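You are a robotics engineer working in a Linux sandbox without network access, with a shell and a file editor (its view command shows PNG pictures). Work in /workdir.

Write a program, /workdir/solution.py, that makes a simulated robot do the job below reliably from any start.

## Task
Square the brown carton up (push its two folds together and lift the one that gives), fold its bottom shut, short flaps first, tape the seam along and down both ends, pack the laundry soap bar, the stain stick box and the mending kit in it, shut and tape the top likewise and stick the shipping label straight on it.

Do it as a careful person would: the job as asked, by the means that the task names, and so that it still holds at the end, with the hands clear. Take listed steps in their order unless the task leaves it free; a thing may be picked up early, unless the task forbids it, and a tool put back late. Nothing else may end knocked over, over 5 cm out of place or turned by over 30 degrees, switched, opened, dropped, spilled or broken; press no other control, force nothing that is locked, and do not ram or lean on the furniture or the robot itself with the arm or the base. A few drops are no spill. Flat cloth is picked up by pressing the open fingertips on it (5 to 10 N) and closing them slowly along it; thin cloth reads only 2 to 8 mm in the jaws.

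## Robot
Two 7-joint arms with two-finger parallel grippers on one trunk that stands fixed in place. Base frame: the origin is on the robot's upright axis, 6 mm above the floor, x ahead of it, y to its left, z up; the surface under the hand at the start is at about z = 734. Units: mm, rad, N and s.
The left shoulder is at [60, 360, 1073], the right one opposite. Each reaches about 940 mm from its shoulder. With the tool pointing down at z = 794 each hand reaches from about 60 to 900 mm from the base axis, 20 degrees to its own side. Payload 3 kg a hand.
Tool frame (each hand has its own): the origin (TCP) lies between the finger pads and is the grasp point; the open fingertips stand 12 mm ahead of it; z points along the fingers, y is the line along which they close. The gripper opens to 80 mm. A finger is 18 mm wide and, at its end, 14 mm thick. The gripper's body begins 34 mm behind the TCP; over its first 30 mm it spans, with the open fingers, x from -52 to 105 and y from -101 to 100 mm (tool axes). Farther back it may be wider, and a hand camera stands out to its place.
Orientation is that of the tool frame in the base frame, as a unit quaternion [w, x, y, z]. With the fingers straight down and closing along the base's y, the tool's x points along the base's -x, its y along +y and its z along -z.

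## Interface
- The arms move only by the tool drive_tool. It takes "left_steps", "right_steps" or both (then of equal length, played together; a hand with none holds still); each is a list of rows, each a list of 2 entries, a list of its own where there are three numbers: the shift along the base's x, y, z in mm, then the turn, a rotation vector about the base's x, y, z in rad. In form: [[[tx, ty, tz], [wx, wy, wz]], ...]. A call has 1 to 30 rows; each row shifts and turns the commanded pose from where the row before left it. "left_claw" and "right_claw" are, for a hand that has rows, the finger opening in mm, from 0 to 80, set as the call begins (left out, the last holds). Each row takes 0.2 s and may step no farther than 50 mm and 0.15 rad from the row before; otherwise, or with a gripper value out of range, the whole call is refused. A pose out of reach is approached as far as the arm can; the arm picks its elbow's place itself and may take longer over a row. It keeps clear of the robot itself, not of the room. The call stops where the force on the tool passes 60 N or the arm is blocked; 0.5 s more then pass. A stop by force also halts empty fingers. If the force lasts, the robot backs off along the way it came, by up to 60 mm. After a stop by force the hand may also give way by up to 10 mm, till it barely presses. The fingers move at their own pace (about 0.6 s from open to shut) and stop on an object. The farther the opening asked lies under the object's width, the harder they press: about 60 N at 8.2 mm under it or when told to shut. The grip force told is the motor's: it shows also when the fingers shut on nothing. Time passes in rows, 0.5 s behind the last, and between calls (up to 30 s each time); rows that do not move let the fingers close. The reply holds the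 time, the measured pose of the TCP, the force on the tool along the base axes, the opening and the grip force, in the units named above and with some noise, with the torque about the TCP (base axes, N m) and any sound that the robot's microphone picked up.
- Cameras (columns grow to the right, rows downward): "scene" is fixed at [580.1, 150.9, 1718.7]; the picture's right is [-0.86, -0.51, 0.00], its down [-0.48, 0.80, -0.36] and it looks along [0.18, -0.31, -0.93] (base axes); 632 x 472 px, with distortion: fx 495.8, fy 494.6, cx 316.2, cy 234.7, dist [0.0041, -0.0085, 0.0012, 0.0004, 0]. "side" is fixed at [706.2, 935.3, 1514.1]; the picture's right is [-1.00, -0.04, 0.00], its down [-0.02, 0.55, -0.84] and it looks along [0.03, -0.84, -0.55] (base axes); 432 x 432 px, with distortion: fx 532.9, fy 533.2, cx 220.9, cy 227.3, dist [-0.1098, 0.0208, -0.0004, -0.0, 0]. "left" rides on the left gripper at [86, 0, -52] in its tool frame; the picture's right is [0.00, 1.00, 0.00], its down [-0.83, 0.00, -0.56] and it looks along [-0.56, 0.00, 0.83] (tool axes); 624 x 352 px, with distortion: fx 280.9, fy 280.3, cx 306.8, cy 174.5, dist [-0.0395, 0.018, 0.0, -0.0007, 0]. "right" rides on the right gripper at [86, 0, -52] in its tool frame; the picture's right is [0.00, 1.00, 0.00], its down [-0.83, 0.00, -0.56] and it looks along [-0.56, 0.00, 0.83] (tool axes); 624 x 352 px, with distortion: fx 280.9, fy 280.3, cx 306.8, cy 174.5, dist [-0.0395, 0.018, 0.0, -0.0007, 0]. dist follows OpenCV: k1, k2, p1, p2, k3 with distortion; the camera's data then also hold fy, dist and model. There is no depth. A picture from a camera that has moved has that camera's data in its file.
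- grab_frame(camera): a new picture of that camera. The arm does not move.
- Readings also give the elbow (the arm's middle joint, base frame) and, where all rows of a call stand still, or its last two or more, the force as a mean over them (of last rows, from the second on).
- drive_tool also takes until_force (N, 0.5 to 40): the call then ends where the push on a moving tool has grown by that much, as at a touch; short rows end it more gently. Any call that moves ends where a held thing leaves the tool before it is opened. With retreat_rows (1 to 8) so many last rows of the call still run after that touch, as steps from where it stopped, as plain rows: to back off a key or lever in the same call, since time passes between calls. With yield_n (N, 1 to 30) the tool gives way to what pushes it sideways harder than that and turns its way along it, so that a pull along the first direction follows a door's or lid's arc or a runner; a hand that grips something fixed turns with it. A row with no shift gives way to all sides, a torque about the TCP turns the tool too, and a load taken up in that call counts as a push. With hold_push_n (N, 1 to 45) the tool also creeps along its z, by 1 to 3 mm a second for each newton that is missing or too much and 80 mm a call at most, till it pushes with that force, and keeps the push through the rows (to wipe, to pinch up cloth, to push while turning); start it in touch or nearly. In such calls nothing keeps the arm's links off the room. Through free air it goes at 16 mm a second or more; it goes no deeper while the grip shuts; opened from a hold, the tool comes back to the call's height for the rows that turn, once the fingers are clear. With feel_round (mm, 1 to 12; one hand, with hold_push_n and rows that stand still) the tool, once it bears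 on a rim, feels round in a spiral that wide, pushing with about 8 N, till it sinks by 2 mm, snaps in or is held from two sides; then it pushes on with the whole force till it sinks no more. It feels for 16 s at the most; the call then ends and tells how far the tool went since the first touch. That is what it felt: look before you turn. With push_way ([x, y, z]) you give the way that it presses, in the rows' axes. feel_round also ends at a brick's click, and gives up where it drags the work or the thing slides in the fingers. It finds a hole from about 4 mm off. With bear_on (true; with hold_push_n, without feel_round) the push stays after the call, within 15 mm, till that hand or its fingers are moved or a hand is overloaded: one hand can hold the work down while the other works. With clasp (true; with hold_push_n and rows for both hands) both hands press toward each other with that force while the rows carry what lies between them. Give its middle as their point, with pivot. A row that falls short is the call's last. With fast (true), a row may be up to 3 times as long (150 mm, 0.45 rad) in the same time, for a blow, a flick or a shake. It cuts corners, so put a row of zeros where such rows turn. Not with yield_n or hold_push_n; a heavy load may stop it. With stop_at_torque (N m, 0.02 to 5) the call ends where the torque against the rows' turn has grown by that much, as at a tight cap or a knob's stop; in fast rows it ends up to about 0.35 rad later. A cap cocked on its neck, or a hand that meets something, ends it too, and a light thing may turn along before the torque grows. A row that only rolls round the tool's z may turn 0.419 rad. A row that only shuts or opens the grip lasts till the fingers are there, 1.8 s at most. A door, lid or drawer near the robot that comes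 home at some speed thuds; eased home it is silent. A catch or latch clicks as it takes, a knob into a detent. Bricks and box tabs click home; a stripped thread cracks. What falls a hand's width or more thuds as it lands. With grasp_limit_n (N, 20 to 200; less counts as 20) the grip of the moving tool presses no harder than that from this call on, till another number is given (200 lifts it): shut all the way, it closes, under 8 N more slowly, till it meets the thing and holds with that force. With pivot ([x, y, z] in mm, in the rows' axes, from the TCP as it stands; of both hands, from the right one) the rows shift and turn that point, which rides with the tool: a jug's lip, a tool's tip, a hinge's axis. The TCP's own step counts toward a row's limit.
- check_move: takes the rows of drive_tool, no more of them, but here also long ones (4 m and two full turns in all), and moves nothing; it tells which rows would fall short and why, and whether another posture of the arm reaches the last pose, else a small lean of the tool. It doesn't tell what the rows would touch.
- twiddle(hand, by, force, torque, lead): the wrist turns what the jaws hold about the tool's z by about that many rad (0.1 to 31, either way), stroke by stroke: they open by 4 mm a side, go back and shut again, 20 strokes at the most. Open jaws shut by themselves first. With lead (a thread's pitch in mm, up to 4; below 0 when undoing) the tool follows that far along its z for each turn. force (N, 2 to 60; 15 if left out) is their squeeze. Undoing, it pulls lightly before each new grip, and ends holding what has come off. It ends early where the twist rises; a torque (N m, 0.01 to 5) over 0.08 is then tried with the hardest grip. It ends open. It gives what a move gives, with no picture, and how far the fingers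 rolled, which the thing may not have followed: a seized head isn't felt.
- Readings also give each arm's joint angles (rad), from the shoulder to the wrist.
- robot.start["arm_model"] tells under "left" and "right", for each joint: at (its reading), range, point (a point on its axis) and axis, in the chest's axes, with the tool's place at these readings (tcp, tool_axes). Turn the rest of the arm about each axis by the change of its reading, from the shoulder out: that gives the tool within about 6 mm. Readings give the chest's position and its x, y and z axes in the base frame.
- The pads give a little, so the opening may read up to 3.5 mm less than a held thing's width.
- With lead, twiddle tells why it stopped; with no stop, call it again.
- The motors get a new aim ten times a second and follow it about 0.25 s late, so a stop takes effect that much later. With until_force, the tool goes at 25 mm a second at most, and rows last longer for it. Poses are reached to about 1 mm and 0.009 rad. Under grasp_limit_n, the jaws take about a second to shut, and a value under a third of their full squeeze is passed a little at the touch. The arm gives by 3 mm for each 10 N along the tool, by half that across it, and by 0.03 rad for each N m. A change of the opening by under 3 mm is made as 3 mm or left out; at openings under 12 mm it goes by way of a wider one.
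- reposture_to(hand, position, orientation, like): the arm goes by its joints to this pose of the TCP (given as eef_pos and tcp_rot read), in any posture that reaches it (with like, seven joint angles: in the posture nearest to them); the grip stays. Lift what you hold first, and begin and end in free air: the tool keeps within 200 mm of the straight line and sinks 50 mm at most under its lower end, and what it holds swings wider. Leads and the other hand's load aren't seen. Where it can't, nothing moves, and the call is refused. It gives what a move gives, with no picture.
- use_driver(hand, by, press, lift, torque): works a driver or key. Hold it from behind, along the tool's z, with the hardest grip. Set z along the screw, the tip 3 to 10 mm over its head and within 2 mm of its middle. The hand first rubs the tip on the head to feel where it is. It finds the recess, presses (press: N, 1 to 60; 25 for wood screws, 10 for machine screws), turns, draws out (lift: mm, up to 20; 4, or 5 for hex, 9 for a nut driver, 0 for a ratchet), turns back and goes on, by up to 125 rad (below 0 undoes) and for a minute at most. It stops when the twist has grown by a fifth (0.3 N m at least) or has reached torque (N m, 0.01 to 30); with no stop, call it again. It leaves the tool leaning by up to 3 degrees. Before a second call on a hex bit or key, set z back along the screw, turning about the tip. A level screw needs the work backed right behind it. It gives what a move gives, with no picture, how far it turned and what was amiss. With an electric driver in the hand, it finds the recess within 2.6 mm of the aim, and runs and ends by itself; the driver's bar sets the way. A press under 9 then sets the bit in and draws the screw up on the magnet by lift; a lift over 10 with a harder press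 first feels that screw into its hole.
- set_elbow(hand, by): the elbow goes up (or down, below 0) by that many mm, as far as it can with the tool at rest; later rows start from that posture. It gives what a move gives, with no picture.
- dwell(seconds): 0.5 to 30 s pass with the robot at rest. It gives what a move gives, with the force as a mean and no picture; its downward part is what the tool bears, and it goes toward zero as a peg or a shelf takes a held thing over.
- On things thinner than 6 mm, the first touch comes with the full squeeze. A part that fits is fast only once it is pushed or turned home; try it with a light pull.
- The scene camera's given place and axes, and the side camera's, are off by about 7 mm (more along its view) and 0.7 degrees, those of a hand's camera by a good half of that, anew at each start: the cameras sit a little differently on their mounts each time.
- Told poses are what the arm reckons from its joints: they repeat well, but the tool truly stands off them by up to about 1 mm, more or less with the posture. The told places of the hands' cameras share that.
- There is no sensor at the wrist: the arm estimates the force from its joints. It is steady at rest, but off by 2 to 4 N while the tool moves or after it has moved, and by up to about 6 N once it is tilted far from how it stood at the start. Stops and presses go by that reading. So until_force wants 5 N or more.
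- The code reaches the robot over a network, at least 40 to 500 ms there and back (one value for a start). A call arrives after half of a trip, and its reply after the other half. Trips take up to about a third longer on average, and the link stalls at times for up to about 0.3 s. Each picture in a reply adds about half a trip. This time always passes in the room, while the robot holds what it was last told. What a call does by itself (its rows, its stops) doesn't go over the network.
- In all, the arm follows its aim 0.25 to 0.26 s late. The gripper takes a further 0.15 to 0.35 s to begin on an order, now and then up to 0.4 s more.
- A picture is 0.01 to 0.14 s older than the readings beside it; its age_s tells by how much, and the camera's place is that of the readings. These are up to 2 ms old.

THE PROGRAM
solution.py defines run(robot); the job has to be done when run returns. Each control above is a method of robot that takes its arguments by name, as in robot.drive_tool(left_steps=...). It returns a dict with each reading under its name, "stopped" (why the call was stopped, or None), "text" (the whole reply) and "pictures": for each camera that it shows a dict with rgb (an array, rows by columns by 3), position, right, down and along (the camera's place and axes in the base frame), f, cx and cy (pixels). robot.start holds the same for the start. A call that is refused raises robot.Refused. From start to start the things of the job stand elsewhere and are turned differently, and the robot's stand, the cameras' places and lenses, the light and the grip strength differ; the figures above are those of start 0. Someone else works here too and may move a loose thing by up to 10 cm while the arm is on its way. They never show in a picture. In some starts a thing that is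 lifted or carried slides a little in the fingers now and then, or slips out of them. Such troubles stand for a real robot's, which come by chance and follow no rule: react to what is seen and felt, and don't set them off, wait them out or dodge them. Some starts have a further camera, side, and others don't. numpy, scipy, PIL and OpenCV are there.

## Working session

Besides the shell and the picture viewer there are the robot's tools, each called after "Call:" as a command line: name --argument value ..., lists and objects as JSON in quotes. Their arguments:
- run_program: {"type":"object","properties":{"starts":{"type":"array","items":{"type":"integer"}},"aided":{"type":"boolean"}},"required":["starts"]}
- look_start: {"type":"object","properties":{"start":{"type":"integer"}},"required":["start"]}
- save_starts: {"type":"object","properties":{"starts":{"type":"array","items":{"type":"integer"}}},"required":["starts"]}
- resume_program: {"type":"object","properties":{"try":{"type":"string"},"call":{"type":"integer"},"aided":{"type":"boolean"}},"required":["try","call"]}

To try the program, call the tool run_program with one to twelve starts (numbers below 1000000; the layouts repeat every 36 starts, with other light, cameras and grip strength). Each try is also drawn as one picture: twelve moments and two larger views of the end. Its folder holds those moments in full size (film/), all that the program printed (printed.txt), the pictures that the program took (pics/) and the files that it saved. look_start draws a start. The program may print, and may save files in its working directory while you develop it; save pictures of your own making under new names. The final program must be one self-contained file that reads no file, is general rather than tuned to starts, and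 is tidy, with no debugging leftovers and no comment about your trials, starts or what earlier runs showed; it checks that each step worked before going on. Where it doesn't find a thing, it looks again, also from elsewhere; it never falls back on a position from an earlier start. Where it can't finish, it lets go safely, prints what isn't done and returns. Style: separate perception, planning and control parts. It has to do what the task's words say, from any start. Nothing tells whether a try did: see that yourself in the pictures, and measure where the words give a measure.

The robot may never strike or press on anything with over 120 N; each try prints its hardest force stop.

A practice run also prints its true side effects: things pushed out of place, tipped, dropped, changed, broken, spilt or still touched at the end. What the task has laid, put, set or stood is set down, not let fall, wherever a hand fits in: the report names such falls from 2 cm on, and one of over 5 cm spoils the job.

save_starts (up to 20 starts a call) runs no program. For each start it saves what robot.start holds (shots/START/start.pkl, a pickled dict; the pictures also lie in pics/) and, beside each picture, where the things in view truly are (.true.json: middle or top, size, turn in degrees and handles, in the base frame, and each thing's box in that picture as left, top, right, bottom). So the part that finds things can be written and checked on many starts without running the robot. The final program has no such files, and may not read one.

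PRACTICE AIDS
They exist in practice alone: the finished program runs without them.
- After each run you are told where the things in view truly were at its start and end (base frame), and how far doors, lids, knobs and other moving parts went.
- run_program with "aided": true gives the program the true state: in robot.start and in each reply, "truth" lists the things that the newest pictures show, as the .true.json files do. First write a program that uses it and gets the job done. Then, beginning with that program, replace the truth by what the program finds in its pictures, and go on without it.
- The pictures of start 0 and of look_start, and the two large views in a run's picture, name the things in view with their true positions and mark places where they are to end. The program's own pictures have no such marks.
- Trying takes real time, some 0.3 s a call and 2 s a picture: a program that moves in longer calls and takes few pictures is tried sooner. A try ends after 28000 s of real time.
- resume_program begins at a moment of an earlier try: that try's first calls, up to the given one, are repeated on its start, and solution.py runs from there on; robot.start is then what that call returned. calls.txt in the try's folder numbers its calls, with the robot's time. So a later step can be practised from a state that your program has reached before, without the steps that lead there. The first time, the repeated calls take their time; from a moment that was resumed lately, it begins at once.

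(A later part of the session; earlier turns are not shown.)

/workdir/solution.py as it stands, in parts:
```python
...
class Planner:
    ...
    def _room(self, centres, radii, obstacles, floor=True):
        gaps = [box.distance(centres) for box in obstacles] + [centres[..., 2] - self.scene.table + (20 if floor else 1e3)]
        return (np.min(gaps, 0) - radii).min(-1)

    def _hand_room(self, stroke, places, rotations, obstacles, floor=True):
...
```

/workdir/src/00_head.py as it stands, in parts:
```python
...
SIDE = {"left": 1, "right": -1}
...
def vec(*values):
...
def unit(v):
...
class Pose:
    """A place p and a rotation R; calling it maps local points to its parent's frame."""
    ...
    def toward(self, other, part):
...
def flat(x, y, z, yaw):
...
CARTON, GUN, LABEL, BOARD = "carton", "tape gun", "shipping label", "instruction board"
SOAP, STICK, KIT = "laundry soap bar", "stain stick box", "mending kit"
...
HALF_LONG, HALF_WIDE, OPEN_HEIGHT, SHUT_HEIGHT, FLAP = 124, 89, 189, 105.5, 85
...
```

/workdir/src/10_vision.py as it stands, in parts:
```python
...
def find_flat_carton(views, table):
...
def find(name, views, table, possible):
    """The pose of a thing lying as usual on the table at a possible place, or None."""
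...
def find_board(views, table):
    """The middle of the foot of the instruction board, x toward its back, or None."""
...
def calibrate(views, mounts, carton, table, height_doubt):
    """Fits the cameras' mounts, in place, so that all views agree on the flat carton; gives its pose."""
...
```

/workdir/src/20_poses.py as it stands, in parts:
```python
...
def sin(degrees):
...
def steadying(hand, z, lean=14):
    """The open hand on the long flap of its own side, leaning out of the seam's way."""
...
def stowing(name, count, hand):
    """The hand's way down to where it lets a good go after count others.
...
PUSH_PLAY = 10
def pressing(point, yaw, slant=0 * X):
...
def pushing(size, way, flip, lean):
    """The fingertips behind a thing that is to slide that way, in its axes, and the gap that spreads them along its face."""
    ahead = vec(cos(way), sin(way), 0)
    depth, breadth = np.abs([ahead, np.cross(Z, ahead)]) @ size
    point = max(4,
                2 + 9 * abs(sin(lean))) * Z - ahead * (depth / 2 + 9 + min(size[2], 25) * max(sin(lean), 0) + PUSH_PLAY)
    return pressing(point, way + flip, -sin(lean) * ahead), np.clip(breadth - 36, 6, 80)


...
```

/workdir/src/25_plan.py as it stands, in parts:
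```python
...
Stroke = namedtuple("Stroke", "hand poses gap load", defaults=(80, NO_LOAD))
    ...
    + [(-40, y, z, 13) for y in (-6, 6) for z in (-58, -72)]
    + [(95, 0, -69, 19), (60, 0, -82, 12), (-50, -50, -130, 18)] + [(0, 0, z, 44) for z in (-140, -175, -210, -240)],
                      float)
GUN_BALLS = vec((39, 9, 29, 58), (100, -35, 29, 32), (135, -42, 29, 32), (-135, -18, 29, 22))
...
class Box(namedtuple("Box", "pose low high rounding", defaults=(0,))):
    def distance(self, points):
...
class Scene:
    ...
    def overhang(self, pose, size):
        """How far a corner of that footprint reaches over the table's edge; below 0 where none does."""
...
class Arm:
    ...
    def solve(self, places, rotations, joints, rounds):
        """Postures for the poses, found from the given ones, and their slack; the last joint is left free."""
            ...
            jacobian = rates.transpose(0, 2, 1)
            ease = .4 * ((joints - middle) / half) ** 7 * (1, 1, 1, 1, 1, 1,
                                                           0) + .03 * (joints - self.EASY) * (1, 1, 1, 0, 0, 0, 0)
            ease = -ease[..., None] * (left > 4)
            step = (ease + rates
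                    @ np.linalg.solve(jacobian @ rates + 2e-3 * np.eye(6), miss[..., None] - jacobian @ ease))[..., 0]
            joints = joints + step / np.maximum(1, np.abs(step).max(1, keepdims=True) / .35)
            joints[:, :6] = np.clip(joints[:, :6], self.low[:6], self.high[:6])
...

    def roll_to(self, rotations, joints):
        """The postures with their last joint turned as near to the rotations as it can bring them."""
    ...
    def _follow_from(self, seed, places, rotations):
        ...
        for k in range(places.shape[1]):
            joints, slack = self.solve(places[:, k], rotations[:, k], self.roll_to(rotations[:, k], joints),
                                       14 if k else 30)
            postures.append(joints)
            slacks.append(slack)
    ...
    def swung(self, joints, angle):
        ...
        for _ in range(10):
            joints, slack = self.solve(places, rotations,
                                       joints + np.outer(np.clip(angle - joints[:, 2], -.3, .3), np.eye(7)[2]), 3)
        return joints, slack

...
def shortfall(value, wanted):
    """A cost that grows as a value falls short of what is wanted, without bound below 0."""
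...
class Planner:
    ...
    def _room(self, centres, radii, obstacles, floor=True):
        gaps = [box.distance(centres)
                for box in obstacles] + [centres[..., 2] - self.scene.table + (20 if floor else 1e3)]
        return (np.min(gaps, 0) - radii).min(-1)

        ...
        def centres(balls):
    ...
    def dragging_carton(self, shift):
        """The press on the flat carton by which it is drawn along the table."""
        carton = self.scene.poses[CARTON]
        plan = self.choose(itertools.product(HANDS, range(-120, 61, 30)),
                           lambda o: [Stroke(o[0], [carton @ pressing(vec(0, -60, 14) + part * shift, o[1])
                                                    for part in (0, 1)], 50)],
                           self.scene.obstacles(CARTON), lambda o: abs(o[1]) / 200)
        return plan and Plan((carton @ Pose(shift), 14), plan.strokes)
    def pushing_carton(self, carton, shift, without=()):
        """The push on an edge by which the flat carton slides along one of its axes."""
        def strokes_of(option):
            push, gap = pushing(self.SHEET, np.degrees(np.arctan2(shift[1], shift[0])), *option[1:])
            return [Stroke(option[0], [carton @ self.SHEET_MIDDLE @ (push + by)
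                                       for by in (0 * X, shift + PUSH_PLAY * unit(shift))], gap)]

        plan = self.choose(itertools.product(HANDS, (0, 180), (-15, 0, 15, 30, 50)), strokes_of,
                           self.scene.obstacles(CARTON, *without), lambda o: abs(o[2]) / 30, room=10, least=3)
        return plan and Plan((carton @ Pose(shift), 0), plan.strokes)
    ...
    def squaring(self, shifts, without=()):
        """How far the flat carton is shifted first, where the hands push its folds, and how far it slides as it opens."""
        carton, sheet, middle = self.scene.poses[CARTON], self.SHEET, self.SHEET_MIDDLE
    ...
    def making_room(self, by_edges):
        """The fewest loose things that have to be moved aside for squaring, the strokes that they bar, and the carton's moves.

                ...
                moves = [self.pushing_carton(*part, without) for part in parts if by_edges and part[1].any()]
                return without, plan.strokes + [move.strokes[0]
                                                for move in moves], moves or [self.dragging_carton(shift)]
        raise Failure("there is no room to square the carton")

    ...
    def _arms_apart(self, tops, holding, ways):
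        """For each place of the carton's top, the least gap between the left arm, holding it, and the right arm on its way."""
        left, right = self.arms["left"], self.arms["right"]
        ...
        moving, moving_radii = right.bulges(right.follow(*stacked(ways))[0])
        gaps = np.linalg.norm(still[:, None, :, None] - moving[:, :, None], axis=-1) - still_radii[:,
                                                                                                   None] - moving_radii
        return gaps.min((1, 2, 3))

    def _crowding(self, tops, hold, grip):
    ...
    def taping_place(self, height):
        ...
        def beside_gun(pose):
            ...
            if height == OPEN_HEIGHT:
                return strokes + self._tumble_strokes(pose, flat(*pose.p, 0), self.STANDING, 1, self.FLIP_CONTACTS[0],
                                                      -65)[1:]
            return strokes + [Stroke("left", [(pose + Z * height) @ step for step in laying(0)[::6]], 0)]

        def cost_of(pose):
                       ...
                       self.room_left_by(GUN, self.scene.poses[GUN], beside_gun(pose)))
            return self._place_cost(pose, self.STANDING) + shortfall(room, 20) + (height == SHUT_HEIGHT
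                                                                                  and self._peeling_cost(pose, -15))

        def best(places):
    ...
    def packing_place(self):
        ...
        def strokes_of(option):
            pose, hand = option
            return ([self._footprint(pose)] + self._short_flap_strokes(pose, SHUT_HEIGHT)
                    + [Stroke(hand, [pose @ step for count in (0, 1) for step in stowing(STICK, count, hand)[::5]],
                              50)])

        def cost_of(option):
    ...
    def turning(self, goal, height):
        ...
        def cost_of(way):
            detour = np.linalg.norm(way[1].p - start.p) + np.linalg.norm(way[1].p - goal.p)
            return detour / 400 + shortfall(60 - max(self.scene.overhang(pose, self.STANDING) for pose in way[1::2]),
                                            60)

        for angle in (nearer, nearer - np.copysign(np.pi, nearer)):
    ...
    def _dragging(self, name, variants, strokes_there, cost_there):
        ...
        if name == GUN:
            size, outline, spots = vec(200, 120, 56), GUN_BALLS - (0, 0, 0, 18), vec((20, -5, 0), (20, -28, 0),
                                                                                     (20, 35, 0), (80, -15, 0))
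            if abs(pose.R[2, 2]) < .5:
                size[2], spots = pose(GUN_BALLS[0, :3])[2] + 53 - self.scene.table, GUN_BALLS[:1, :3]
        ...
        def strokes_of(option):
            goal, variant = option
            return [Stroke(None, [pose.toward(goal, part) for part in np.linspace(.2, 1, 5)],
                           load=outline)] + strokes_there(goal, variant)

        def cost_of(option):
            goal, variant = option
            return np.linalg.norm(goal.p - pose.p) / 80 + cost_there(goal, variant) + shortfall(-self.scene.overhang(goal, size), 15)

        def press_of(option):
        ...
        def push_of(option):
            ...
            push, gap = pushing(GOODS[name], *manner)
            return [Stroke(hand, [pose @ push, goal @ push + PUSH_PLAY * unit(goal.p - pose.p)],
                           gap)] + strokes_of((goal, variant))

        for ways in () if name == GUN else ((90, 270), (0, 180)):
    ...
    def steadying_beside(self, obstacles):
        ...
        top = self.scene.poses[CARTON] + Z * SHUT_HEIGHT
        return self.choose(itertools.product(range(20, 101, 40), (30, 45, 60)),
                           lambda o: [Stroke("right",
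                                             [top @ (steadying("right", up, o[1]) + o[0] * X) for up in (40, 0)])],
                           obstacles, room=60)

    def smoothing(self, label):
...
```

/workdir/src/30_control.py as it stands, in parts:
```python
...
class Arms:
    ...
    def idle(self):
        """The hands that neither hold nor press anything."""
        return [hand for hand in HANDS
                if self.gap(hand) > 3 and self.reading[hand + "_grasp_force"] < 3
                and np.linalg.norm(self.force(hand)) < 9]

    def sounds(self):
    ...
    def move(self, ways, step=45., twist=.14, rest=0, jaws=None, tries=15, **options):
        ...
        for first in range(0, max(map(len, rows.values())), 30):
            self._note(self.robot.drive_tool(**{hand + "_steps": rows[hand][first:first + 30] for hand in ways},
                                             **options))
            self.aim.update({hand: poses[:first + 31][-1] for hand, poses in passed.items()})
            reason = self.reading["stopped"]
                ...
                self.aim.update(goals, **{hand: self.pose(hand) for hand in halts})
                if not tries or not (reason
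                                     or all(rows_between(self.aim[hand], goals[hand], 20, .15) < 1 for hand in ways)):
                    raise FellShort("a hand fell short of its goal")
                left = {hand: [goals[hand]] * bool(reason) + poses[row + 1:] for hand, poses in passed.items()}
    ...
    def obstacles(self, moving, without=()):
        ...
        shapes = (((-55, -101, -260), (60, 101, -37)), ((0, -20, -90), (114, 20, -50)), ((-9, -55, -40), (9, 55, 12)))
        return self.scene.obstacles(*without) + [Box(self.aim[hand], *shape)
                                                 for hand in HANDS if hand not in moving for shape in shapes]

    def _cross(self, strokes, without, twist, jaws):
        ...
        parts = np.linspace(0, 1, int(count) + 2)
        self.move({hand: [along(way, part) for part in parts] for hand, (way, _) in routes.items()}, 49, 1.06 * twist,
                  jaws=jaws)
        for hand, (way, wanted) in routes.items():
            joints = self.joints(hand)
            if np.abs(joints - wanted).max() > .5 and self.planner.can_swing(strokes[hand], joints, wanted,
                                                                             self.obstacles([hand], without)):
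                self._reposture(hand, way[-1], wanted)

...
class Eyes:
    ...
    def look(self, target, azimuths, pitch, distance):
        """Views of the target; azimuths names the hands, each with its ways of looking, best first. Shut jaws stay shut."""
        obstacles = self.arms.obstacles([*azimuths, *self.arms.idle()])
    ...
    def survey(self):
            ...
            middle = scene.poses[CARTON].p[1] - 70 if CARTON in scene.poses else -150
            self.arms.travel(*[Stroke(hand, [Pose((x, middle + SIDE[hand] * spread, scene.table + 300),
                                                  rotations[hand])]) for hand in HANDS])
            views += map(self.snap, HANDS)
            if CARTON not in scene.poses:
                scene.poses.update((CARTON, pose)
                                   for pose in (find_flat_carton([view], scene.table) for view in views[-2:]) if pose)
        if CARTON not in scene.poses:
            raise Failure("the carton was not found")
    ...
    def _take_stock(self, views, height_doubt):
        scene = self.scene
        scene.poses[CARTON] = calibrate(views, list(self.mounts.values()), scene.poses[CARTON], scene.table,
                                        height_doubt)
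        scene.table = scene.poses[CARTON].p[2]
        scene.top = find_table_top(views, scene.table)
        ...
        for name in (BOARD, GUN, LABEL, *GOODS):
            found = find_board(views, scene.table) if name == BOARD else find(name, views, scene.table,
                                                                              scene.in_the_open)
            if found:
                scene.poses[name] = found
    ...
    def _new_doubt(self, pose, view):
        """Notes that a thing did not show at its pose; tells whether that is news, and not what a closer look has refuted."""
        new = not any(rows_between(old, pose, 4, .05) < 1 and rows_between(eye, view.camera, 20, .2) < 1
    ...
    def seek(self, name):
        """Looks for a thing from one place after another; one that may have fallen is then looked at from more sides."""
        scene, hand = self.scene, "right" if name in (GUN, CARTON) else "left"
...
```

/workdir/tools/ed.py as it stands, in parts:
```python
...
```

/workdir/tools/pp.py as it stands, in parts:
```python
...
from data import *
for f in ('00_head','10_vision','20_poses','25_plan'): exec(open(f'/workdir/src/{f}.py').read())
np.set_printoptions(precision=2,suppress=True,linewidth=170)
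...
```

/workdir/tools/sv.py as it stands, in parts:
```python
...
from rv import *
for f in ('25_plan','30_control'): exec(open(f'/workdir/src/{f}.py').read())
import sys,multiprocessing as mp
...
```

```bash
cd /workdir && cat > /tmp/t1.py <<'EOF'
from ed import *
sub('25_plan',
'''    + [(95, 0, -69, 19), (60, 0, -82, 12), (-50, -50, -130, 18)] + [(0, 0, z, 44) for z in (-140, -175, -210, -240)],
                      float)''',
'''    + [(95, 0, -69, 19), (60, 0, -82, 12), (-50, -50, -130, 18)]
    + [(0, 0, z, 44) for z in (-140, -175, -210, -240)], float)''',
'''            ease = .4 * ((joints - middle) / half) ** 7 * (1, 1, 1, 1, 1, 1,
                                                           0) + .03 * (joints - self.EASY) * (1, 1, 1, 0, 0, 0, 0)
''','''            ease = (.4 * ((joints - middle) / half) ** 7 * (1, 1, 1, 1, 1, 1, 0)
                    + .03 * (joints - self.EASY) * (1, 1, 1, 0, 0, 0, 0))
''',
'''            step = (ease + rates
                    @ np.linalg.solve(jacobian @ rates + 2e-3 * np.eye(6), miss[..., None] - jacobian @ ease))[..., 0]
''','''            pull = np.linalg.solve(jacobian @ rates + 2e-3 * np.eye(6), miss[..., None] - jacobian @ ease)
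            step = (ease + rates @ pull)[..., 0]
''',
'''            joints, slack = self.solve(places[:, k], rotations[:, k], self.roll_to(rotations[:, k], joints),
                                       14 if k else 30)
''','''            rolled = self.roll_to(rotations[:, k], joints)
            joints, slack = self.solve(places[:, k], rotations[:, k], rolled, 14 if k else 30)
''',
'''            joints, slack = self.solve(places, rotations,
                                       joints + np.outer(np.clip(angle - joints[:, 2], -.3, .3), np.eye(7)[2]), 3)
''','''            swing = np.outer(np.clip(angle - joints[:, 2], -.3, .3), np.eye(7)[2])
            joints, slack = self.solve(places, rotations, joints + swing, 3)
''',
'''        gaps = [box.distance(centres)
                for box in obstacles] + [centres[..., 2] - self.scene.table + (20 if floor else 1e3)]
''','''        gaps = [box.distance(centres) for box in obstacles]
        gaps.append(centres[..., 2] - self.scene.table + (20 if floor else 1e3))
''',
'''        carton = self.scene.poses[CARTON]
        plan = self.choose(itertools.product(HANDS, range(-120, 61, 30)),
                           lambda o: [Stroke(o[0], [carton @ pressing(vec(0, -60, 14) + part * shift, o[1])
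                                                    for part in (0, 1)], 50)],
''','''        carton, points = self.scene.poses[CARTON], [vec(0, -60, 14) + part * shift for part in (0, 1)]
        plan = self.choose(itertools.product(HANDS, range(-120, 61, 30)),
                           lambda o: [Stroke(o[0], [carton @ pressing(point, o[1]) for point in points], 50)],
''',
'''        """How far the flat carton is shifted first, where the hands push its folds, and how far it slides as it opens."""''',
'''        """How the flat carton is shifted first, where the hands push its folds, and how far it slides as it opens."""''',
'''        """The fewest loose things that have to be moved aside for squaring, the strokes that they bar, and the carton's moves.''',
'''        """The fewest loose things to be moved aside for squaring, the strokes that they bar, and the carton's moves.''',
'''                return without, plan.strokes + [move.strokes[0]
                                                for move in moves], moves or [self.dragging_carton(shift)]
''','''                strokes = plan.strokes + [move.strokes[0] for move in moves]
                return without, strokes, moves or [self.dragging_carton(shift)]
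''',
'''        """For each place of the carton's top, the least gap between the left arm, holding it, and the right arm on its way."""''',
'''        """For each place of the carton's top, the least gap between the left arm on it and the right on its way."""''',
'''        gaps = np.linalg.norm(still[:, None, :, None] - moving[:, :, None], axis=-1) - still_radii[:,
                                                                                                   None] - moving_radii
        return gaps.min((1, 2, 3))
''','''        distances = np.linalg.norm(still[:, None, :, None] - moving[:, :, None], axis=-1)
        return (distances - still_radii[:, None] - moving_radii).min((1, 2, 3))
''',
'''                return strokes + self._tumble_strokes(pose, flat(*pose.p, 0), self.STANDING, 1, self.FLIP_CONTACTS[0],
                                                      -65)[1:]
''','''                flip = self._tumble_strokes(pose, flat(*pose.p, 0), self.STANDING, 1, self.FLIP_CONTACTS[0], -65)
                return strokes + flip[1:]
''',
'''            return self._place_cost(pose, self.STANDING) + shortfall(room, 20) + (height == SHUT_HEIGHT
                                                                                  and self._peeling_cost(pose, -15))
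''','''            peeling_cost = self._peeling_cost(pose, -15) if height == SHUT_HEIGHT else 0
            return self._place_cost(pose, self.STANDING) + shortfall(room, 20) + peeling_cost
''',
'''            return ([self._footprint(pose)] + self._short_flap_strokes(pose, SHUT_HEIGHT)
                    + [Stroke(hand, [pose @ step for count in (0, 1) for step in stowing(STICK, count, hand)[::5]],
                              50)])
''','''            inside = [pose @ step for count in (0, 1) for step in stowing(STICK, count, hand)[::5]]
            return [self._footprint(pose)] + self._short_flap_strokes(pose, SHUT_HEIGHT) + [Stroke(hand, inside, 50)]
''',
'''            return detour / 400 + shortfall(60 - max(self.scene.overhang(pose, self.STANDING) for pose in way[1::2]),
                                            60)
''','''            overhang = max(self.scene.overhang(pose, self.STANDING) for pose in way[1::2])
            return detour / 400 + shortfall(60 - overhang, 60)
''',
'''            size, outline, spots = vec(200, 120, 56), GUN_BALLS - (0, 0, 0, 18), vec((20, -5, 0), (20, -28, 0),
                                                                                     (20, 35, 0), (80, -15, 0))
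''','''            size, outline = vec(200, 120, 56), GUN_BALLS - (0, 0, 0, 18)
            spots = vec((20, -5, 0), (20, -28, 0), (20, 35, 0), (80, -15, 0))
''',
'''            return [Stroke(None, [pose.toward(goal, part) for part in np.linspace(.2, 1, 5)],
                           load=outline)] + strokes_there(goal, variant)
''','''            way = [pose.toward(goal, part) for part in np.linspace(.2, 1, 5)]
            return [Stroke(None, way, load=outline)] + strokes_there(goal, variant)
''',
'''            return np.linalg.norm(goal.p - pose.p) / 80 + cost_there(goal, variant) + shortfall(-self.scene.overhang(goal, size), 15)
''','''            return (np.linalg.norm(goal.p - pose.p) / 80 + cost_there(goal, variant)
                    + shortfall(-self.scene.overhang(goal, size), 15))
''',
'''            return [Stroke(hand, [pose @ push, goal @ push + PUSH_PLAY * unit(goal.p - pose.p)],
                           gap)] + strokes_of((goal, variant))
''','''            way = [pose @ push, goal @ push + PUSH_PLAY * unit(goal.p - pose.p)]
            return [Stroke(hand, way, gap)] + strokes_of((goal, variant))
''',
'''        return self.choose(itertools.product(range(20, 101, 40), (30, 45, 60)),
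                           lambda o: [Stroke("right",
                                             [top @ (steadying("right", up, o[1]) + o[0] * X) for up in (40, 0)])],
                           obstacles, room=60)
''','''
        def strokes_of(option):
            x, lean = option
            return [Stroke("right", [top @ (steadying("right", up, lean) + x * X) for up in (40, 0)])]

        return self.choose(itertools.product(range(20, 101, 40), (30, 45, 60)), strokes_of, obstacles, room=60)
''')
sub('20_poses',
'''    """The fingertips behind a thing that is to slide that way, in its axes, and the gap that spreads them along its face."""''',
'''    """The fingertips behind a thing that is to slide that way, in its axes, and the gap that spreads them over it."""''',
'''    point = max(4,
                2 + 9 * abs(sin(lean))) * Z - ahead * (depth / 2 + 9 + min(size[2], 25) * max(sin(lean), 0) + PUSH_PLAY)
''','''    behind = depth / 2 + 9 + min(size[2], 25) * max(sin(lean), 0) + PUSH_PLAY
    point = max(4, 2 + 9 * abs(sin(lean))) * Z - ahead * behind
''')
sub('30_control',
'''        return [hand for hand in HANDS
                if self.gap(hand) > 3 and self.reading[hand + "_grasp_force"] < 3
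                and np.linalg.norm(self.force(hand)) < 9]
''','''        return [hand for hand in HANDS if self.gap(hand) > 3
                and self.reading[hand + "_grasp_force"] < 3 and np.linalg.norm(self.force(hand)) < 9]
''',
'''            self._note(self.robot.drive_tool(**{hand + "_steps": rows[hand][first:first + 30] for hand in ways},
                                             **options))
''','''            steps = {hand + "_steps": rows[hand][first:first + 30] for hand in ways}
            self._note(self.robot.drive_tool(**steps, **options))
''',
'''                if not tries or not (reason
                                     or all(rows_between(self.aim[hand], goals[hand], 20, .15) < 1 for hand in ways)):
''','''                near = all(rows_between(self.aim[hand], goals[hand], 20, .15) < 1 for hand in ways)
                if not tries or not (reason or near):
''',
'''        return self.scene.obstacles(*without) + [Box(self.aim[hand], *shape)
                                                 for hand in HANDS if hand not in moving for shape in shapes]
''','''        hands = [Box(self.aim[hand], *shape) for hand in HANDS if hand not in moving for shape in shapes]
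        return self.scene.obstacles(*without) + hands
''',
'''        self.move({hand: [along(way, part) for part in parts] for hand, (way, _) in routes.items()}, 49, 1.06 * twist,
                  jaws=jaws)
''','''        ways = {hand: [along(way, part) for part in parts] for hand, (way, _) in routes.items()}
        self.move(ways, 49, 1.06 * twist, jaws=jaws)
''',
'''            joints = self.joints(hand)
            if np.abs(joints - wanted).max() > .5 and self.planner.can_swing(strokes[hand], joints, wanted,
                                                                             self.obstacles([hand], without)):
''','''            joints, others = self.joints(hand), self.obstacles([hand], without)
            if np.abs(joints - wanted).max() > .5 and self.planner.can_swing(strokes[hand], joints, wanted, others):
''',
'''        """Views of the target; azimuths names the hands, each with its ways of looking, best first. Shut jaws stay shut."""''',
'''        """Views of the target; azimuths gives each looking hand's ways of looking, best first. Shut jaws stay shut."""''',
'''            self.arms.travel(*[Stroke(hand, [Pose((x, middle + SIDE[hand] * spread, scene.table + 300),
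                                                  rotations[hand])]) for hand in HANDS])
''','''            places = {hand: (x, middle + SIDE[hand] * spread, scene.table + 300) for hand in HANDS}
            self.arms.travel(*[Stroke(hand, [Pose(places[hand], rotations[hand])]) for hand in HANDS])
''',
'''                scene.poses.update((CARTON, pose)
                                   for pose in (find_flat_carton([view], scene.table) for view in views[-2:]) if pose)
''','''                found = [find_flat_carton([view], scene.table) for view in views[-2:]]
                scene.poses.update((CARTON, pose) for pose in found if pose)
''',
'''        scene = self.scene
        scene.poses[CARTON] = calibrate(views, list(self.mounts.values()), scene.poses[CARTON], scene.table,
                                        height_doubt)
''','''        scene, mounts = self.scene, list(self.mounts.values())
        scene.poses[CARTON] = calibrate(views, mounts, scene.poses[CARTON], scene.table, height_doubt)
''',
'''            found = find_board(views, scene.table) if name == BOARD else find(name, views, scene.table,
                                                                              scene.in_the_open)
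''','''            found = (find_board(views, scene.table) if name == BOARD
                     else find(name, views, scene.table, scene.in_the_open))
''',
'''        """Notes that a thing did not show at its pose; tells whether that is news, and not what a closer look has refuted."""''',
'''        """Notes that a thing did not show at its pose; tells whether a closer look has yet to settle that."""''',
'''        """Looks for a thing from one place after another; one that may have fallen is then looked at from more sides."""''',
'''        """Looks for a thing from place after place; one that may have fallen is then looked at from more sides."""''')
EOF
./py /tmp/t1.py; cat src/40_job.py | head -330
```

```text
# ----------------------------------------------------------------------------
# The job
# ----------------------------------------------------------------------------

def needed(plan, what):
    if plan is None:
        raise Failure(f"no way was found to {what}")
    return plan


def both(frame, pose_of, stations):
    return {hand: [frame @ pose_of(hand, station) for station in stations] for hand in HANDS}


class Job:
    def __init__(self, robot):
        self.scene = Scene()
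        self.planner = Planner(robot.start, self.scene)
        self.arms = Arms(robot, self.planner)
        self.eyes = Eyes(robot, self.arms)
        self.gun_home = None
        self.packer = None
        self.inside = None

    @property
    def carton(self):
        return self.scene.poses[CARTON]

    def steps(self):
        return [("find the things", self.eyes.survey),
                ("square the carton up", self.square_up),
                ("stand it bottom up", self.stand_up),
                ("fold the bottom's short flaps", lambda: self.fold_short_flaps(OPEN_HEIGHT)),
                ("fold the bottom's long flaps", lambda: self.fold_long_flaps(OPEN_HEIGHT)),
                ("tape the bottom", lambda: self.tape(OPEN_HEIGHT)),
                ("turn the carton over", self.turn_over),
                ("pack the goods", self.pack),
                ("fold the top's short flaps", lambda: self.fold_short_flaps(SHUT_HEIGHT)),
                ("fold the top's long flaps", lambda: self.fold_long_flaps(SHUT_HEIGHT)),
                ("tape the top", lambda: self.tape(SHUT_HEIGHT)),
                ("stick the label on", self.stick_label),
                ("put the tape gun back", self.return_gun)]

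    # Sliding things along the table

    def drag(self, name, plan):
        """Pushes or draws a thing to the place that the plan has chosen."""
        (goal, force), (stroke,) = needed(plan, f"shift the {name}")
        arms, hand, start = self.arms, stroke.hand, stroke.poses[0]
        arms.travel(stroke, above=50)
        with contextlib.suppress(Stopped):
            landed = arms.go(hand, start + 3 * Z, step=5, rest=2, until_force=8)
            if arms.press(hand, force, 16) if force else not landed:
                arms.go(hand, stroke.poses[-1] + (arms.aim[hand].p - start.p), step=10, twist=.06)
                self.scene.poses[name] = goal
        arms.shift([hand], 70 * Z, step=20)

    def lay_flat(self, name):
        """Lays a thing that has fallen on its usual face again."""
        for _ in range(10):
            upright = self.scene.poses[name].R[2, 2]
            if upright > .5:
                return
            if upright > -.5 and (plan := self.planner.toppling(name)):
                stroke, = plan.strokes
                self.arms.travel(stroke, above=70)
                self.arms.go(stroke.hand, *stroke.poses, stroke.poses[-1] + 70 * Z, step=12)
            elif upright < -.5 and (plan := self.planner.gun_flipping()):
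                self.flip_gun(plan)
            else:
                self.drag(name, self.planner.dragging_gun() if name == GUN else None)
            self.eyes.seek(name)
        raise Failure(f"the {name} could not be laid flat")

    def make_room(self):
        """Shifts the flat carton, and what else is in the way, till the hands fit beside its folds."""
        by_edges = False
        for _ in range(14):
            if plan := self.planner.squaring([0 * X]):
                return plan
            in_the_way, strokes, moves = self.planner.making_room(by_edges)
            for name in in_the_way:
                if name == GUN:
                    self.move_gun(needed(self.planner.gun_aside(strokes), "lay the tape gun aside").option)
                else:
                    self.drag(name, self.planner.dragging_aside(name, strokes))
                    self.eyes.seek(name)
            start = self.carton.p
            for move in [] if in_the_way else moves:
                self.drag(CARTON, move)
            goal = self.carton.p
            self.look_over_flat_carton()
            by_edges |= not in_the_way and np.linalg.norm(self.carton.p - goal) > .6 * np.linalg.norm(start - goal)
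        raise Failure("no room could be made beside the carton's folds")

    def look_over_flat_carton(self):
        views = [view for hand, y in zip(HANDS, (130, -270))
                 for view in self.eyes.look(self.carton(0, y, 0), {hand: (0, -25 * SIDE[hand])}, 66, 360)]
        self.eyes.update(views, CARTON, GUN, *GOODS)

    # Squaring

    def square_up(self):
        for _ in range(5):
            plan = self.make_room()
            self.arms.travel(*plan.strokes[1:3], above=110)
            if not self.eyes.update([self.eyes.snap(hand) for hand in HANDS], CARTON, GUN, *GOODS):
                self.open_out(*plan.option[1:])
                return self.set_creases(plan.option[1])
        raise Failure("the things round the carton do not stay put")

    def open_out(self, x, slide):
        """Pushes the folds together and lifts the right one till the walls stand upright."""
        def folds(angles, off=0.):
            return both(self.carton, lambda hand, angle: raising(x, angle, slide, off)[hand], angles)

        self.arms.move({hand: [way[0] + 12 * Z] for hand, way in folds([2], 16).items()}, step=12)
        self.arms.move(folds([2], 16), step=4)
        self.arms.move(folds([2]), step=3)
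        angles = np.linspace(4, 80, 30)
        for _ in range(3):
            with contextlib.suppress(Stopped):
                self.arms.move(folds(angles))
                return self.scene.set_carton(self.carton @ Pose(-Y * slide), Planner.TUBE)
            angles = angles[[pose.p[2] > self.arms.pose("right").p[2] - 6 for pose in folds(angles)["right"]]]
        raise Failure("the carton does not open")

    def set_creases(self, x):
        """Racks the opened tube past square, one way or the other, until it rests square."""
        arms, angle = self.arms, 80
        for hold, tolerance in ((60, 2), (90, 2.5), (120, 4), (120, 6)):
            arms.go("right", self.carton @ racking(x, angle), step=3, twist=.04)
            if angle < 90:
                self.rack_over(x, angle, hold)
            else:
                arms.go("right", *[self.carton @ racking(x, a)
                                   for a in np.linspace(angle, 90 - (angle - 90) * (hold - 90) / 30, 5)], step=8)
                arms.shift(["right"], 24 * Z, step=3)
            arms.shift(["right"], 50 * Z, step=25)
            pose, angle = needed(fit_tube(self.eyes.round_carton(80), self.carton), "see the opened carton")
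            self.scene.set_carton(pose, Planner.TUBE)
            if abs(angle - 90) < tolerance:
                return
            left, right = Stroke("left", [pose @ backing(x, angle, 14)], 36), Stroke("right",
                                                                                     [pose @ racking(x, angle, 3, 6)])
            arms.travel(*([left, right] if angle < 90 else [right]), above=50)
            if angle < 90:
                arms.go("left", *left.poses, pose @ backing(x, angle, 2), step=6)
            arms.go("right", *right.poses, step=10)
        raise Failure("the carton does not stay square")

    def rack_over(self, x, angle, hold):
        arms, tube, angles = self.arms, self.carton, np.linspace(angle, 100, 9)
        arms.move({"left": [tube @ backing(x, a) for a in angles], "right": [tube @ racking(x, a) for a in angles]},
                  step=8)
        arms.go("left", *[arms.aim["left"] + tube.R @ away for away in (vec(0, 55, 110), vec(0, 165, 170))], step=25)
        arms.go("right", *[tube @ racking(x, a) for a in range(105, 136, 5)], step=10)
        arms.wait(hold)
        arms.go("right", *[tube @ racking(x, a, 6, 0) for a in range(130, 79, -5)], step=10)

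    # Turning the carton

    def tumble(self, plan, size):
        """Clasps the carton between the hands, gives it a quarter turn and sets it down."""
        goal, way, contact, roll = plan.option
        grip = Pose(contact, turn(Y * rad(roll)))
        resting = tumbling(self.carton, goal, size, way, 0)

        def clasp(middles, off):
            return {hand: [middle @ grip @ clasping(hand, size[1] / 2 + off) for middle in middles] for hand in HANDS}

        def squeeze():
            return (self.arms.force("left") - self.arms.force("right")) @ self.carton.R[:, 1] / 2

        self.arms.travel(*plan.strokes[1:3])
        self.arms.move(clasp(resting[:1], 6), step=6, rest=2)
        free = squeeze()
        for off in range(-5, -18, -2):
            self.arms.move(clasp(resting[:1], off), step=3, rest=2)
            if squeeze() - free > 6.5:
                break
        else:
            raise Failure("the hands do not get hold of the carton")
        self.arms.move(clasp(tumbling(self.carton, goal, size, way, 20), off), step=20, twist=.09)
        self.arms.move(clasp([resting[-1] + -1.5 * Z], off), step=3)
        self.arms.move(clasp([resting[-1] + -1.5 * Z], 22), step=5)
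        self.scene.set_carton(goal, size[::-1])

    def stand_up(self):
        self.tumble(needed(self.planner.standing_up(), "stand the carton up"), Planner.TUBE)
        self.scene.set_carton(self.carton @ flat(0, 0, 0, np.pi / 2), Planner.STANDING + FLAP * Z)
        self.eyes.measure_standing(OPEN_HEIGHT, (0, 0), (0, 0))

    def turn_over(self):
        plan = needed(self.planner.flipping(0), "turn the carton over")
        self.tumble(plan, Planner.STANDING)
        self.tumble(needed(self.planner.flipping(1, plan.option[1]), "turn the carton over"), Planner.STANDING[::-1])
        self.eyes.measure_standing(SHUT_HEIGHT, (0, 0), (0, 0))
        goal, self.packer = needed(self.planner.packing_place(), "reach into the carton").option
        self.swing_to(goal, SHUT_HEIGHT, (0, 0))

    def swing_to(self, goal, height, short_flaps=()):
        """Slides and turns the standing carton by a raised long flap, lifted a little lest the carton trip."""
        arms = self.arms
        for _ in range(4):
            stroke, = needed(self.planner.turning(goal, height), "turn the carton round").strokes
            hand, pinch = stroke.hand, stroke.poses[0].inverse() @ self.carton
            arms.travel(stroke, above=55)
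            arms.go(hand, stroke.poses[0], step=15)
            arms.jaws(hand, 0, limit=25)
            with contextlib.suppress(Slipped):
                arms.go(hand, *[pose + 5 * Z for pose in stroke.poses], stroke.poses[-1], step=18, twist=.1)
            arms.jaws(hand, 40)
            reached = arms.pose(hand) @ pinch
            arms.shift([hand], 60 * Z, step=25)
            self.scene.poses[CARTON] = flat(*reached.p[:2], goal.p[2], goal.yaw + wrap(reached.yaw - goal.yaw, np.pi))
            self.eyes.measure_standing(height, (0, 0), short_flaps)
            if rows_between(self.carton, goal, 25, .15) < 1:
                return
        raise Failure("the carton does not follow the hand")

    # Flaps

    def fold_short_flaps(self, height):
        """Bends the short flaps far in, together lest the carton slide, for as long as it takes till they rest level."""
        arms = self.arms
        facing = {hand: self.planner.short_flap_facing(hand, self.carton) for hand in HANDS}

        def flaps(angles):
            return both(self.carton, lambda hand, angle: on_short_flap(hand, facing[hand], height, angle), angles)

        for bend, hold, least in ((155, 6, 88), (158, 10, 87), (162, 20, 85), (166, 40, 80)):
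            arms.travel(*[Stroke(hand, way) for hand, way in flaps((-22, 90, 160)).items()], above=60)
            arms.move(flaps([-22]), step=20)
            arms.move(flaps(np.linspace(-10, bend, 22)))
            arms.wait(hold)
            arms.move(flaps(range(140, 49, -15)))
            arms.shift(HANDS, 90 * Z, step=25)
            views = self.eyes.measure_standing(height, (0, 0))[1]
            if min(short_flap_angle(views, self.carton, height, side) for side in (1, -1)) >= least:
                return
        raise Failure("the short flaps do not stay folded")

    def fold_long_flaps(self, height):
        def flaps(angles, radius=55):
            return both(self.carton, lambda hand, angle: on_long_flap(hand, height, angle, radius), angles)

        self.swing_to(needed(self.planner.taping_place(height), "tape the carton").option, height)
        self.arms.travel(*[Stroke(hand, way, 60) for hand, way in flaps((-28, 95), 65).items()])
        self.arms.move(flaps(range(-10, 31, 8), 62), rest=2)
        self.arms.move(flaps(np.linspace(38, 97, 9)), rest=2)
        self.arms.wait(15)
        self.arms.move(flaps(range(85, 9, -15)))
        self.arms.shift(HANDS, 60 * Z, step=25)
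        if min(self.eyes.measure_standing(height, (50, 50))[0].long_flaps) < 30:
            raise Failure("the long flaps do not stay folded")

    # Tape

    def free_gun(self):
        """Draws the gun into the open if it cannot be gripped where it lies; gives the plan of the grip."""
        for _ in range(4):
            self.lay_flat(GUN)
            if plan := self.planner.gun_grip():
                return plan
            self.drag(GUN, self.planner.dragging_gun())
            self.eyes.seek(GUN)
        raise Failure("the tape gun cannot be reached")

    def grip_gun(self):
        """Grips the gun by its handle; gives the hand's pose in the gun's frame."""
        for _ in range(5):
            plan = self.free_gun()
            self.arms.travel(plan.strokes[0])
            if self.eyes.update([self.eyes.snap("right")], GUN):
                self.gun_home = None
                continue
            grip = self.scene.poses[GUN] @ plan.option
            self.arms.go("right", grip + 45 * Z, grip, step=12)
            self.arms.jaws("right", 0)
            if 16 < self.arms.gap("right") < 28:
                self.gun_home = self.gun_home or self.scene.poses[GUN]
                return plan.option
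            self.arms.jaws("right", 56)
            self.arms.shift(["right"], 90 * Z, step=20)
        raise Failure("the tape gun could not be gripped")

    def put_gun(self, place, hold):
        """Lays the gun down; tells whether it was in the fingers till then."""
        with contextlib.suppress(Slipped):
            if self.arms.holds("right"):
                self.arms.set_down(Stroke("right", [place @ hold], 56, carried(GUN_BALLS, hold.inverse())), GUN)
                self.scene.poses[GUN] = place
                return True
        self.scene.poses[GUN] = flat(*self.arms.pose("right").p[:2], self.scene.table, place.yaw)
        return False

    def move_gun(self, place):
        hold = self.grip_gun()
        with contextlib.suppress(Slipped):
            self.arms.shift(["right"], 90 * Z, step=20)
        if not self.put_gun(place, hold):
            self.eyes.seek(GUN)
            self.free_gun()

    def flip_gun(self, plan):
        """Lifts the gun by its handle's end, so lightly that it swings down, and lays it on its other side."""
        arms, (raising_way, laying_way) = self.arms, gun_flip(self.scene.poses[GUN], *plan.option)
        arms.travel(plan.strokes[1], above=70)
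        if not arms.go("right", raising_way[0], step=5, until_force=10):
            arms.jaws("right", 0, limit=20)
            with contextlib.suppress(Slipped):
                arms.go("right", *raising_way, step=18)
                arms.travel(Stroke("right", laying_way, 22, HANGING_GUN_BALLS), without=[GUN], twist=.09,
                            open_jaws=False)
                arms.go("right", *laying_way, step=12, twist=.06)
            arms.jaws("right", 56)
            self.scene.poses[GUN] = plan.option[0]
        arms.shift(["right"], 70 * Z, step=20)

    def tape(self, height):
        for _ in range(8):
            self.hold_flaps_shut(height)
            try:
                hold = self.grip_gun()
                with contextlib.suppress(Failure):
                    self.run_tape(height, hold)
                laid = self.put_gun(self.scene.poses[GUN] if height == OPEN_HEIGHT else self.gun_home, hold)
```

```bash
cd /workdir && sed -n '331,$p' src/40_job.py
```

```text
            finally:
                self.arms.shift(["left"], 90 * Z, step=15)
                self.scene.set_carton(self.carton, (2 * HALF_LONG, 2 * HALF_WIDE, height + 60))
            if not laid:
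                self.eyes.seek(GUN)
                self.free_gun()
            if self.eyes.taped(height):
                return
        raise Failure("the tape does not cover the seam and both ends")

    def return_gun(self):
        for _ in range(7):
            if rows_between(self.scene.poses[GUN], self.gun_home, 20, .2) < 1:
                return
            self.move_gun(self.gun_home)
        raise Failure("the tape gun is not back in its place")

    def hold_flaps_shut(self, height):
        arms, top = self.arms, self.carton + Z * height
        arms.travel(Stroke("left", [top @ straddling(0), top @ steadying("left", 0)]), above=95)
        arms.swing_elbow("left")
        arms.go("left", top @ straddling(10), step=10)
        arms.go("left", top @ straddling(-12), step=4, rest=2)
        self.scene.set_carton(self.carton, (2 * HALF_LONG, 2 * HALF_WIDE, height))

    def run_tape(self, height, hold):
        """Rolls the gun up the far end, along the seam and down the near end, feeling for each face, and cuts.

        Pressing on an end turns the handle between weak fingers, so the hand twists ahead till the tape is heard to take
        or the roller is felt to bear.
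        """
        arms, top, gap = self.arms, self.carton + Z * height, self.arms.gap("right")

        def roll(stations, lift=0., twist=0., step=4):
            way = [top @ (gun_at(*station) + lift * Z) @ twisted(hold, twist) for station in stations]
            arms.go("right", *way, step=step, twist=.05, rest=2)
            return arms.force("right") @ top.R

        def check_running():
            if "rip" not in (sounds := arms.sounds()) or "snap" in sounds:
                raise Failure("the tape did not run along the seam")

        def roll_on_end(stations, sense, free, lift=0.):
            enough = 5 if "rip" in arms.sounds() else 7.5
            for twist in TAPE_TWISTS:
                if sense * (free - roll(stations[:1], lift, sense * twist))[0] > enough or "rip" in arms.sounds():
                    return roll(stations, lift, sense * min(1.4 * twist + .5, twist + 5))
            raise Failure("the tape does not take")

        arms.shift(["right"], 90 * Z, step=20)
        arms.swing_elbow("right")
        arms.travel(self.planner.tape_stroke(self.carton, height, hold), without=[GUN], twist=.11, open_jaws=False)
        arms.swing_elbow("right")
        free = roll(TAPE_APPROACH, step=25)
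        arms.sounds()
        roll_on_end(TAPE_UP, -1, free)
        free, lift = roll(TAPE_OVER), 0
        for station in TAPE_ON:
            lift += np.clip((roll([station], lift) - free)[2] - 11, -12, 12) / 2.6
        check_running()
        arms.go("left", top @ straddling(15), top @ (straddling(40) + 80 * Y), top @ steadying("left", 25), step=20)
        arms.swing_elbow("left")
        arms.go("left", top @ steadying("left", -9), step=5, rest=2)
        arms.swing_elbow("right")
        roll(TAPE_ALONG, lift, step=9)
        check_running()
        free = roll(TAPE_ROUND[:2], lift)
        arms.sounds()
        roll(TAPE_ROUND[2:], lift)
        roll_on_end(TAPE_DOWN, 1, free, lift)
        twist = min(np.degrees((arms.gap("right") - gap) / 20), 12)
        for station in TAPE_CUT:
            roll([station], lift, twist)
            if "snap" in arms.sounds():
                break
        roll(TAPE_LEAVE[:1], lift)
        roll(TAPE_LEAVE[1:], step=25)

    # Packing

    def pack(self):
        """Packs the goods, the kit last; one that cannot be taken where it lies, or twice was not, is shifted."""
        waiting, misses = list(GOODS), 0
        for _ in range(30):
            for name in waiting:
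                self.lay_flat(name)
            names = waiting[:-1] or waiting
            plans = {name: self.planner.good_grip(self.packer, name) for name in names}
            name = next((name for name in names if plans[name]), names[0])
            moving = (misses >= 2 or not plans[name]) and self.planner.dragging_free(self.packer, name)
            if moving or not plans[name]:
                self.drag(name, moving)
                self.eyes.seek(name)
                misses = 0
            elif self.pack_good(name, plans[name], waiting):
                waiting.remove(name)
                del self.scene.poses[name]
                if not waiting:
                    return
                self.gather([name for name in GOODS if name not in waiting])
                misses = 0
            else:
                misses += 1
        raise Failure("not packed: " + ", ".join(waiting))

    def pack_good(self, name, plan, loose):
        """One attempt to bring a good into the carton; tells whether it then lies there."""
        arms, hand, (end, lean, play) = self.arms, self.packer, plan.option
        arms.travel(plan.strokes[0]._replace(gap=80))
        if self.eyes.update([self.eyes.snap(hand)], *loose):
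            return False
        pose, hold = self.scene.poses[name] @ flat(0, 0, 0, end), holding_good(name, lean)
        load = carried(edge_balls(GOODS[name], 0), hold.inverse())
        way = [self.carton @ station for station in stowing(name, len(GOODS) - len(loose), hand)]
        stowed = False
        try:
            if not self.take_good(name, pose, pose @ hold, GOODS[name][1] + play):
                self.eyes.seek(name)
                return False
            arms.travel(Stroke(hand, way, GOODS[name][1], load), without=[name], twist=.11, open_jaws=False)
            if self.eyes.hangs_well(hand, name, arms.pose(hand) @ hold.inverse()):
                stowed = self.stow(name, way)
        except (Slipped, Stopped):
            pass
        finally:
            with contextlib.suppress(Slipped):
                if arms.holds(hand):
                    arms.set_down(Stroke(hand, [pose @ hold], GOODS[name][1] + play, load), name)
        self.look_inside()
        if len(seen_in_carton(name, self.inside, self.carton)) or (stowed and name == SOAP):
            return True
        try:
            self.eyes.seek(name)
        except Missing:
            if stowed:
                return True
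            raise
        return False

    def take_good(self, name, pose, grip, wide):
        """Grips a good, the boxes as lightly as the jaws allow, and lifts it; tells whether it is held."""
        arms, hand, width = self.arms, self.packer, GOODS[name][1]
        for kept in (.75, .75, 0):
            arms.go(hand, grip + 65 * Z, step=20, jaws={hand: wide})
            if name != SOAP:
                arms.open_in_step(hand, wide)
            arms.go(hand, grip + 24 * Z, step=20, rest=2, jaws={hand: wide})
            if arms.go(hand, grip, step=4, until_force=7) or not self.eyes.lies_between_fingers(hand, name, pose):
                break
            if name == SOAP:
                arms.grip_firmly(hand, width)
            else:
                arms.grip_lightly(hand, width)
            least = max(kept * arms.squeeze(hand), .6)
            arms.go(hand, grip + 12 * Z, step=3, rest=5)
            if arms.squeeze(hand) >= least:
                arms.go(hand, grip + 45 * Z, step=10)
                return True
            arms.go(hand, grip + Z, step=4)
            arms.jaws(hand, wide)
        arms.go(hand, grip + 45 * Z, step=10)
        return False

    def stow(self, name, way):
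        """Lets a good go in the carton; tells whether it was held all the way."""
        arms, hand = self.arms, self.packer
        try:
            with contextlib.suppress(Slipped):
                arms.go(hand, *way[:-1], step=10, rest=1)
                if arms.go(hand, way[-1], step=3, until_force=7):
                    arms.go(hand, way[-1] + Z * (arms.aim[hand].p - way[-1].p), step=3, twist=.05)
            held = arms.holds(hand)
            arms.jaws(hand, GOODS[name][1] + 7)
            return held
        finally:
            arms.go(hand, *[pose for pose in way[-2:1:-1] if pose.p[2] > arms.aim[hand].p[2]], way[2] + 60 * Z, step=12)

    def gather(self, packed):
        """Draws the goods toward the carton's middle till the short flaps can swing past them.

        A closing finger draws a good along, while the hand's body at the end wall keeps the carton from following.
        """
        arms, hand = self.arms, self.packer
        for _ in range(4):
            edge = max((x for name in packed for x, _, _ in seen_in_carton(name, self.inside, self.carton)), key=abs,
                       default=0)
            if abs(edge) <= 52:
                return
            way, gap = gathering(edge)
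            way = [self.carton @ pose for pose in way]
            arms.travel(Stroke(hand, way, gap))
            arms.go(hand, *way, step=12, rest=2)
            if arms.press(hand, 4, 14):
                arms.jaws(hand, 13)
            arms.go(hand, arms.aim[hand] + 15 * Z, *way[-2::-1], step=12)
            self.look_inside()

    def look_inside(self):
        self.inside = needed(self.eyes.look(self.carton.p, {self.packer: (0, 30, -30)}, 84, 340) or None,
                             "look into the carton")[0]

    # Label

    def stick_label(self):
        swing, slip = self.take_label()
        root = label_root(swing)
        for _ in range(3):
            self.lay_label([self.planner.label_spot() @ pose @ root @ (root @ slip).inverse()
                            for pose in laying(swing)])
            if (laid := self.eyes.laid_label()) or not (slip := self.bring_label(swing)):
                break
        self.arms.jaws("left", 80)
        self.smooth_label(laid or self.planner.label_spot())
        laid = self.eyes.laid_label()
        if laid is None or abs(wrap(laid.yaw - self.carton.yaw, np.pi)) > rad(6):
            raise Failure("the label is not seen lying straight on the carton")

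    def take_label(self):
        """Peels the label off and brings it over the carton; gives the hand's swing and the label's slip in it."""
        arms = self.arms
        for _ in range(4):
            self.eyes.seek(LABEL)
            swing, (stroke,) = needed(self.planner.labelling(), "take the label")
            peel = [self.scene.poses[LABEL] @ pose for pose in peeling(swing)]
            arms.travel(stroke)
            arms.go("left", *peel[1:3], step=8)
            arms.jaws("left", 0, limit=25)
            with contextlib.suppress(Slipped):
                arms.go("left", *peel[3:], step=5)
                if slip := self.bring_label(swing):
                    return swing, slip
        raise Failure("the label could not be taken")

    def bring_label(self, swing):
        """Takes the left hand over the carton; gives the label's slip in it, or None if it holds none."""
        with contextlib.suppress(Failure):
            self.eyes.measure_standing(SHUT_HEIGHT, hands=["right"])
        arms, spot = self.arms, self.planner.label_spot()
        arms.travel(Stroke("left", [spot @ pose for pose in laying(swing)], 0, LABEL_BALLS), twist=.1, open_jaws=False)
        for azimuths in ((110, 90, 70), (70, 50)):
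            views = self.eyes.look(spot.p + 50 * Z, {"right": azimuths}, 60, 280)
            if slip := held_label(arms.pose("left") @ label_root(swing), views):
                return slip
        return None

    def lay_label(self, way):
        """Lays the label, and holds the carton while the finger is drawn off the label's glue, slowly and level.

        The jaws then shut again, so that a label which has stayed on the finger is held and can be laid anew.
        """
        arms = self.arms
        arms.go("left", *way, step=4, rest=2)
        holding = self.planner.steadying_beside(arms.obstacles(["right"], [CARTON]))
        if holding:
            with contextlib.suppress(FellShort):
                arms.travel(*holding.strokes)
                arms.shift(["right"], -48 * Z, step=6, rest=2)
        arms.jaws("left", 14)
        arms.shift(["left"], self.carton.R @ vec(-45, 0, 8), step=1.6, rest=5)
        arms.jaws("left", 0, limit=25)
        arms.shift(HANDS, 50 * Z, step=15)

    def smooth_label(self, label):
        arms, (stroke,) = self.arms, needed(self.planner.smoothing(label), "press the label down").strokes
        arms.travel(stroke, above=45)
        for pose in stroke.poses:
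            arms.go(stroke.hand, pose + 25 * Z, step=20)
            arms.go(stroke.hand, pose + -5 * Z, step=6, rest=3)
            arms.go(stroke.hand, pose + 25 * Z, step=20)

    def withdraw(self):
        """Lowers and lets go whatever is still held, and takes the hands clear."""
        arms = self.arms
        busy = [hand for hand in HANDS if hand not in arms.idle()]
        with contextlib.suppress(Failure, arms.robot.Refused):
            if busy:
                arms.shift(busy, -400 * Z, step=5, until_force=8)
                for hand in busy:
                    arms.jaws(hand, min(arms.gap(hand) + 30, 80))
        with contextlib.suppress(Failure, arms.robot.Refused):
            arms.park()


def run(robot):
    job = Job(robot)
    steps = job.steps()
    for done, (_, step) in enumerate(steps):
        try:
            step()
        except Exception as trouble:
            print(f"Stopped: {trouble}. Not done: " + "; ".join(name for name, _ in steps[done:]) + ".")
            break
    job.withdraw()
```

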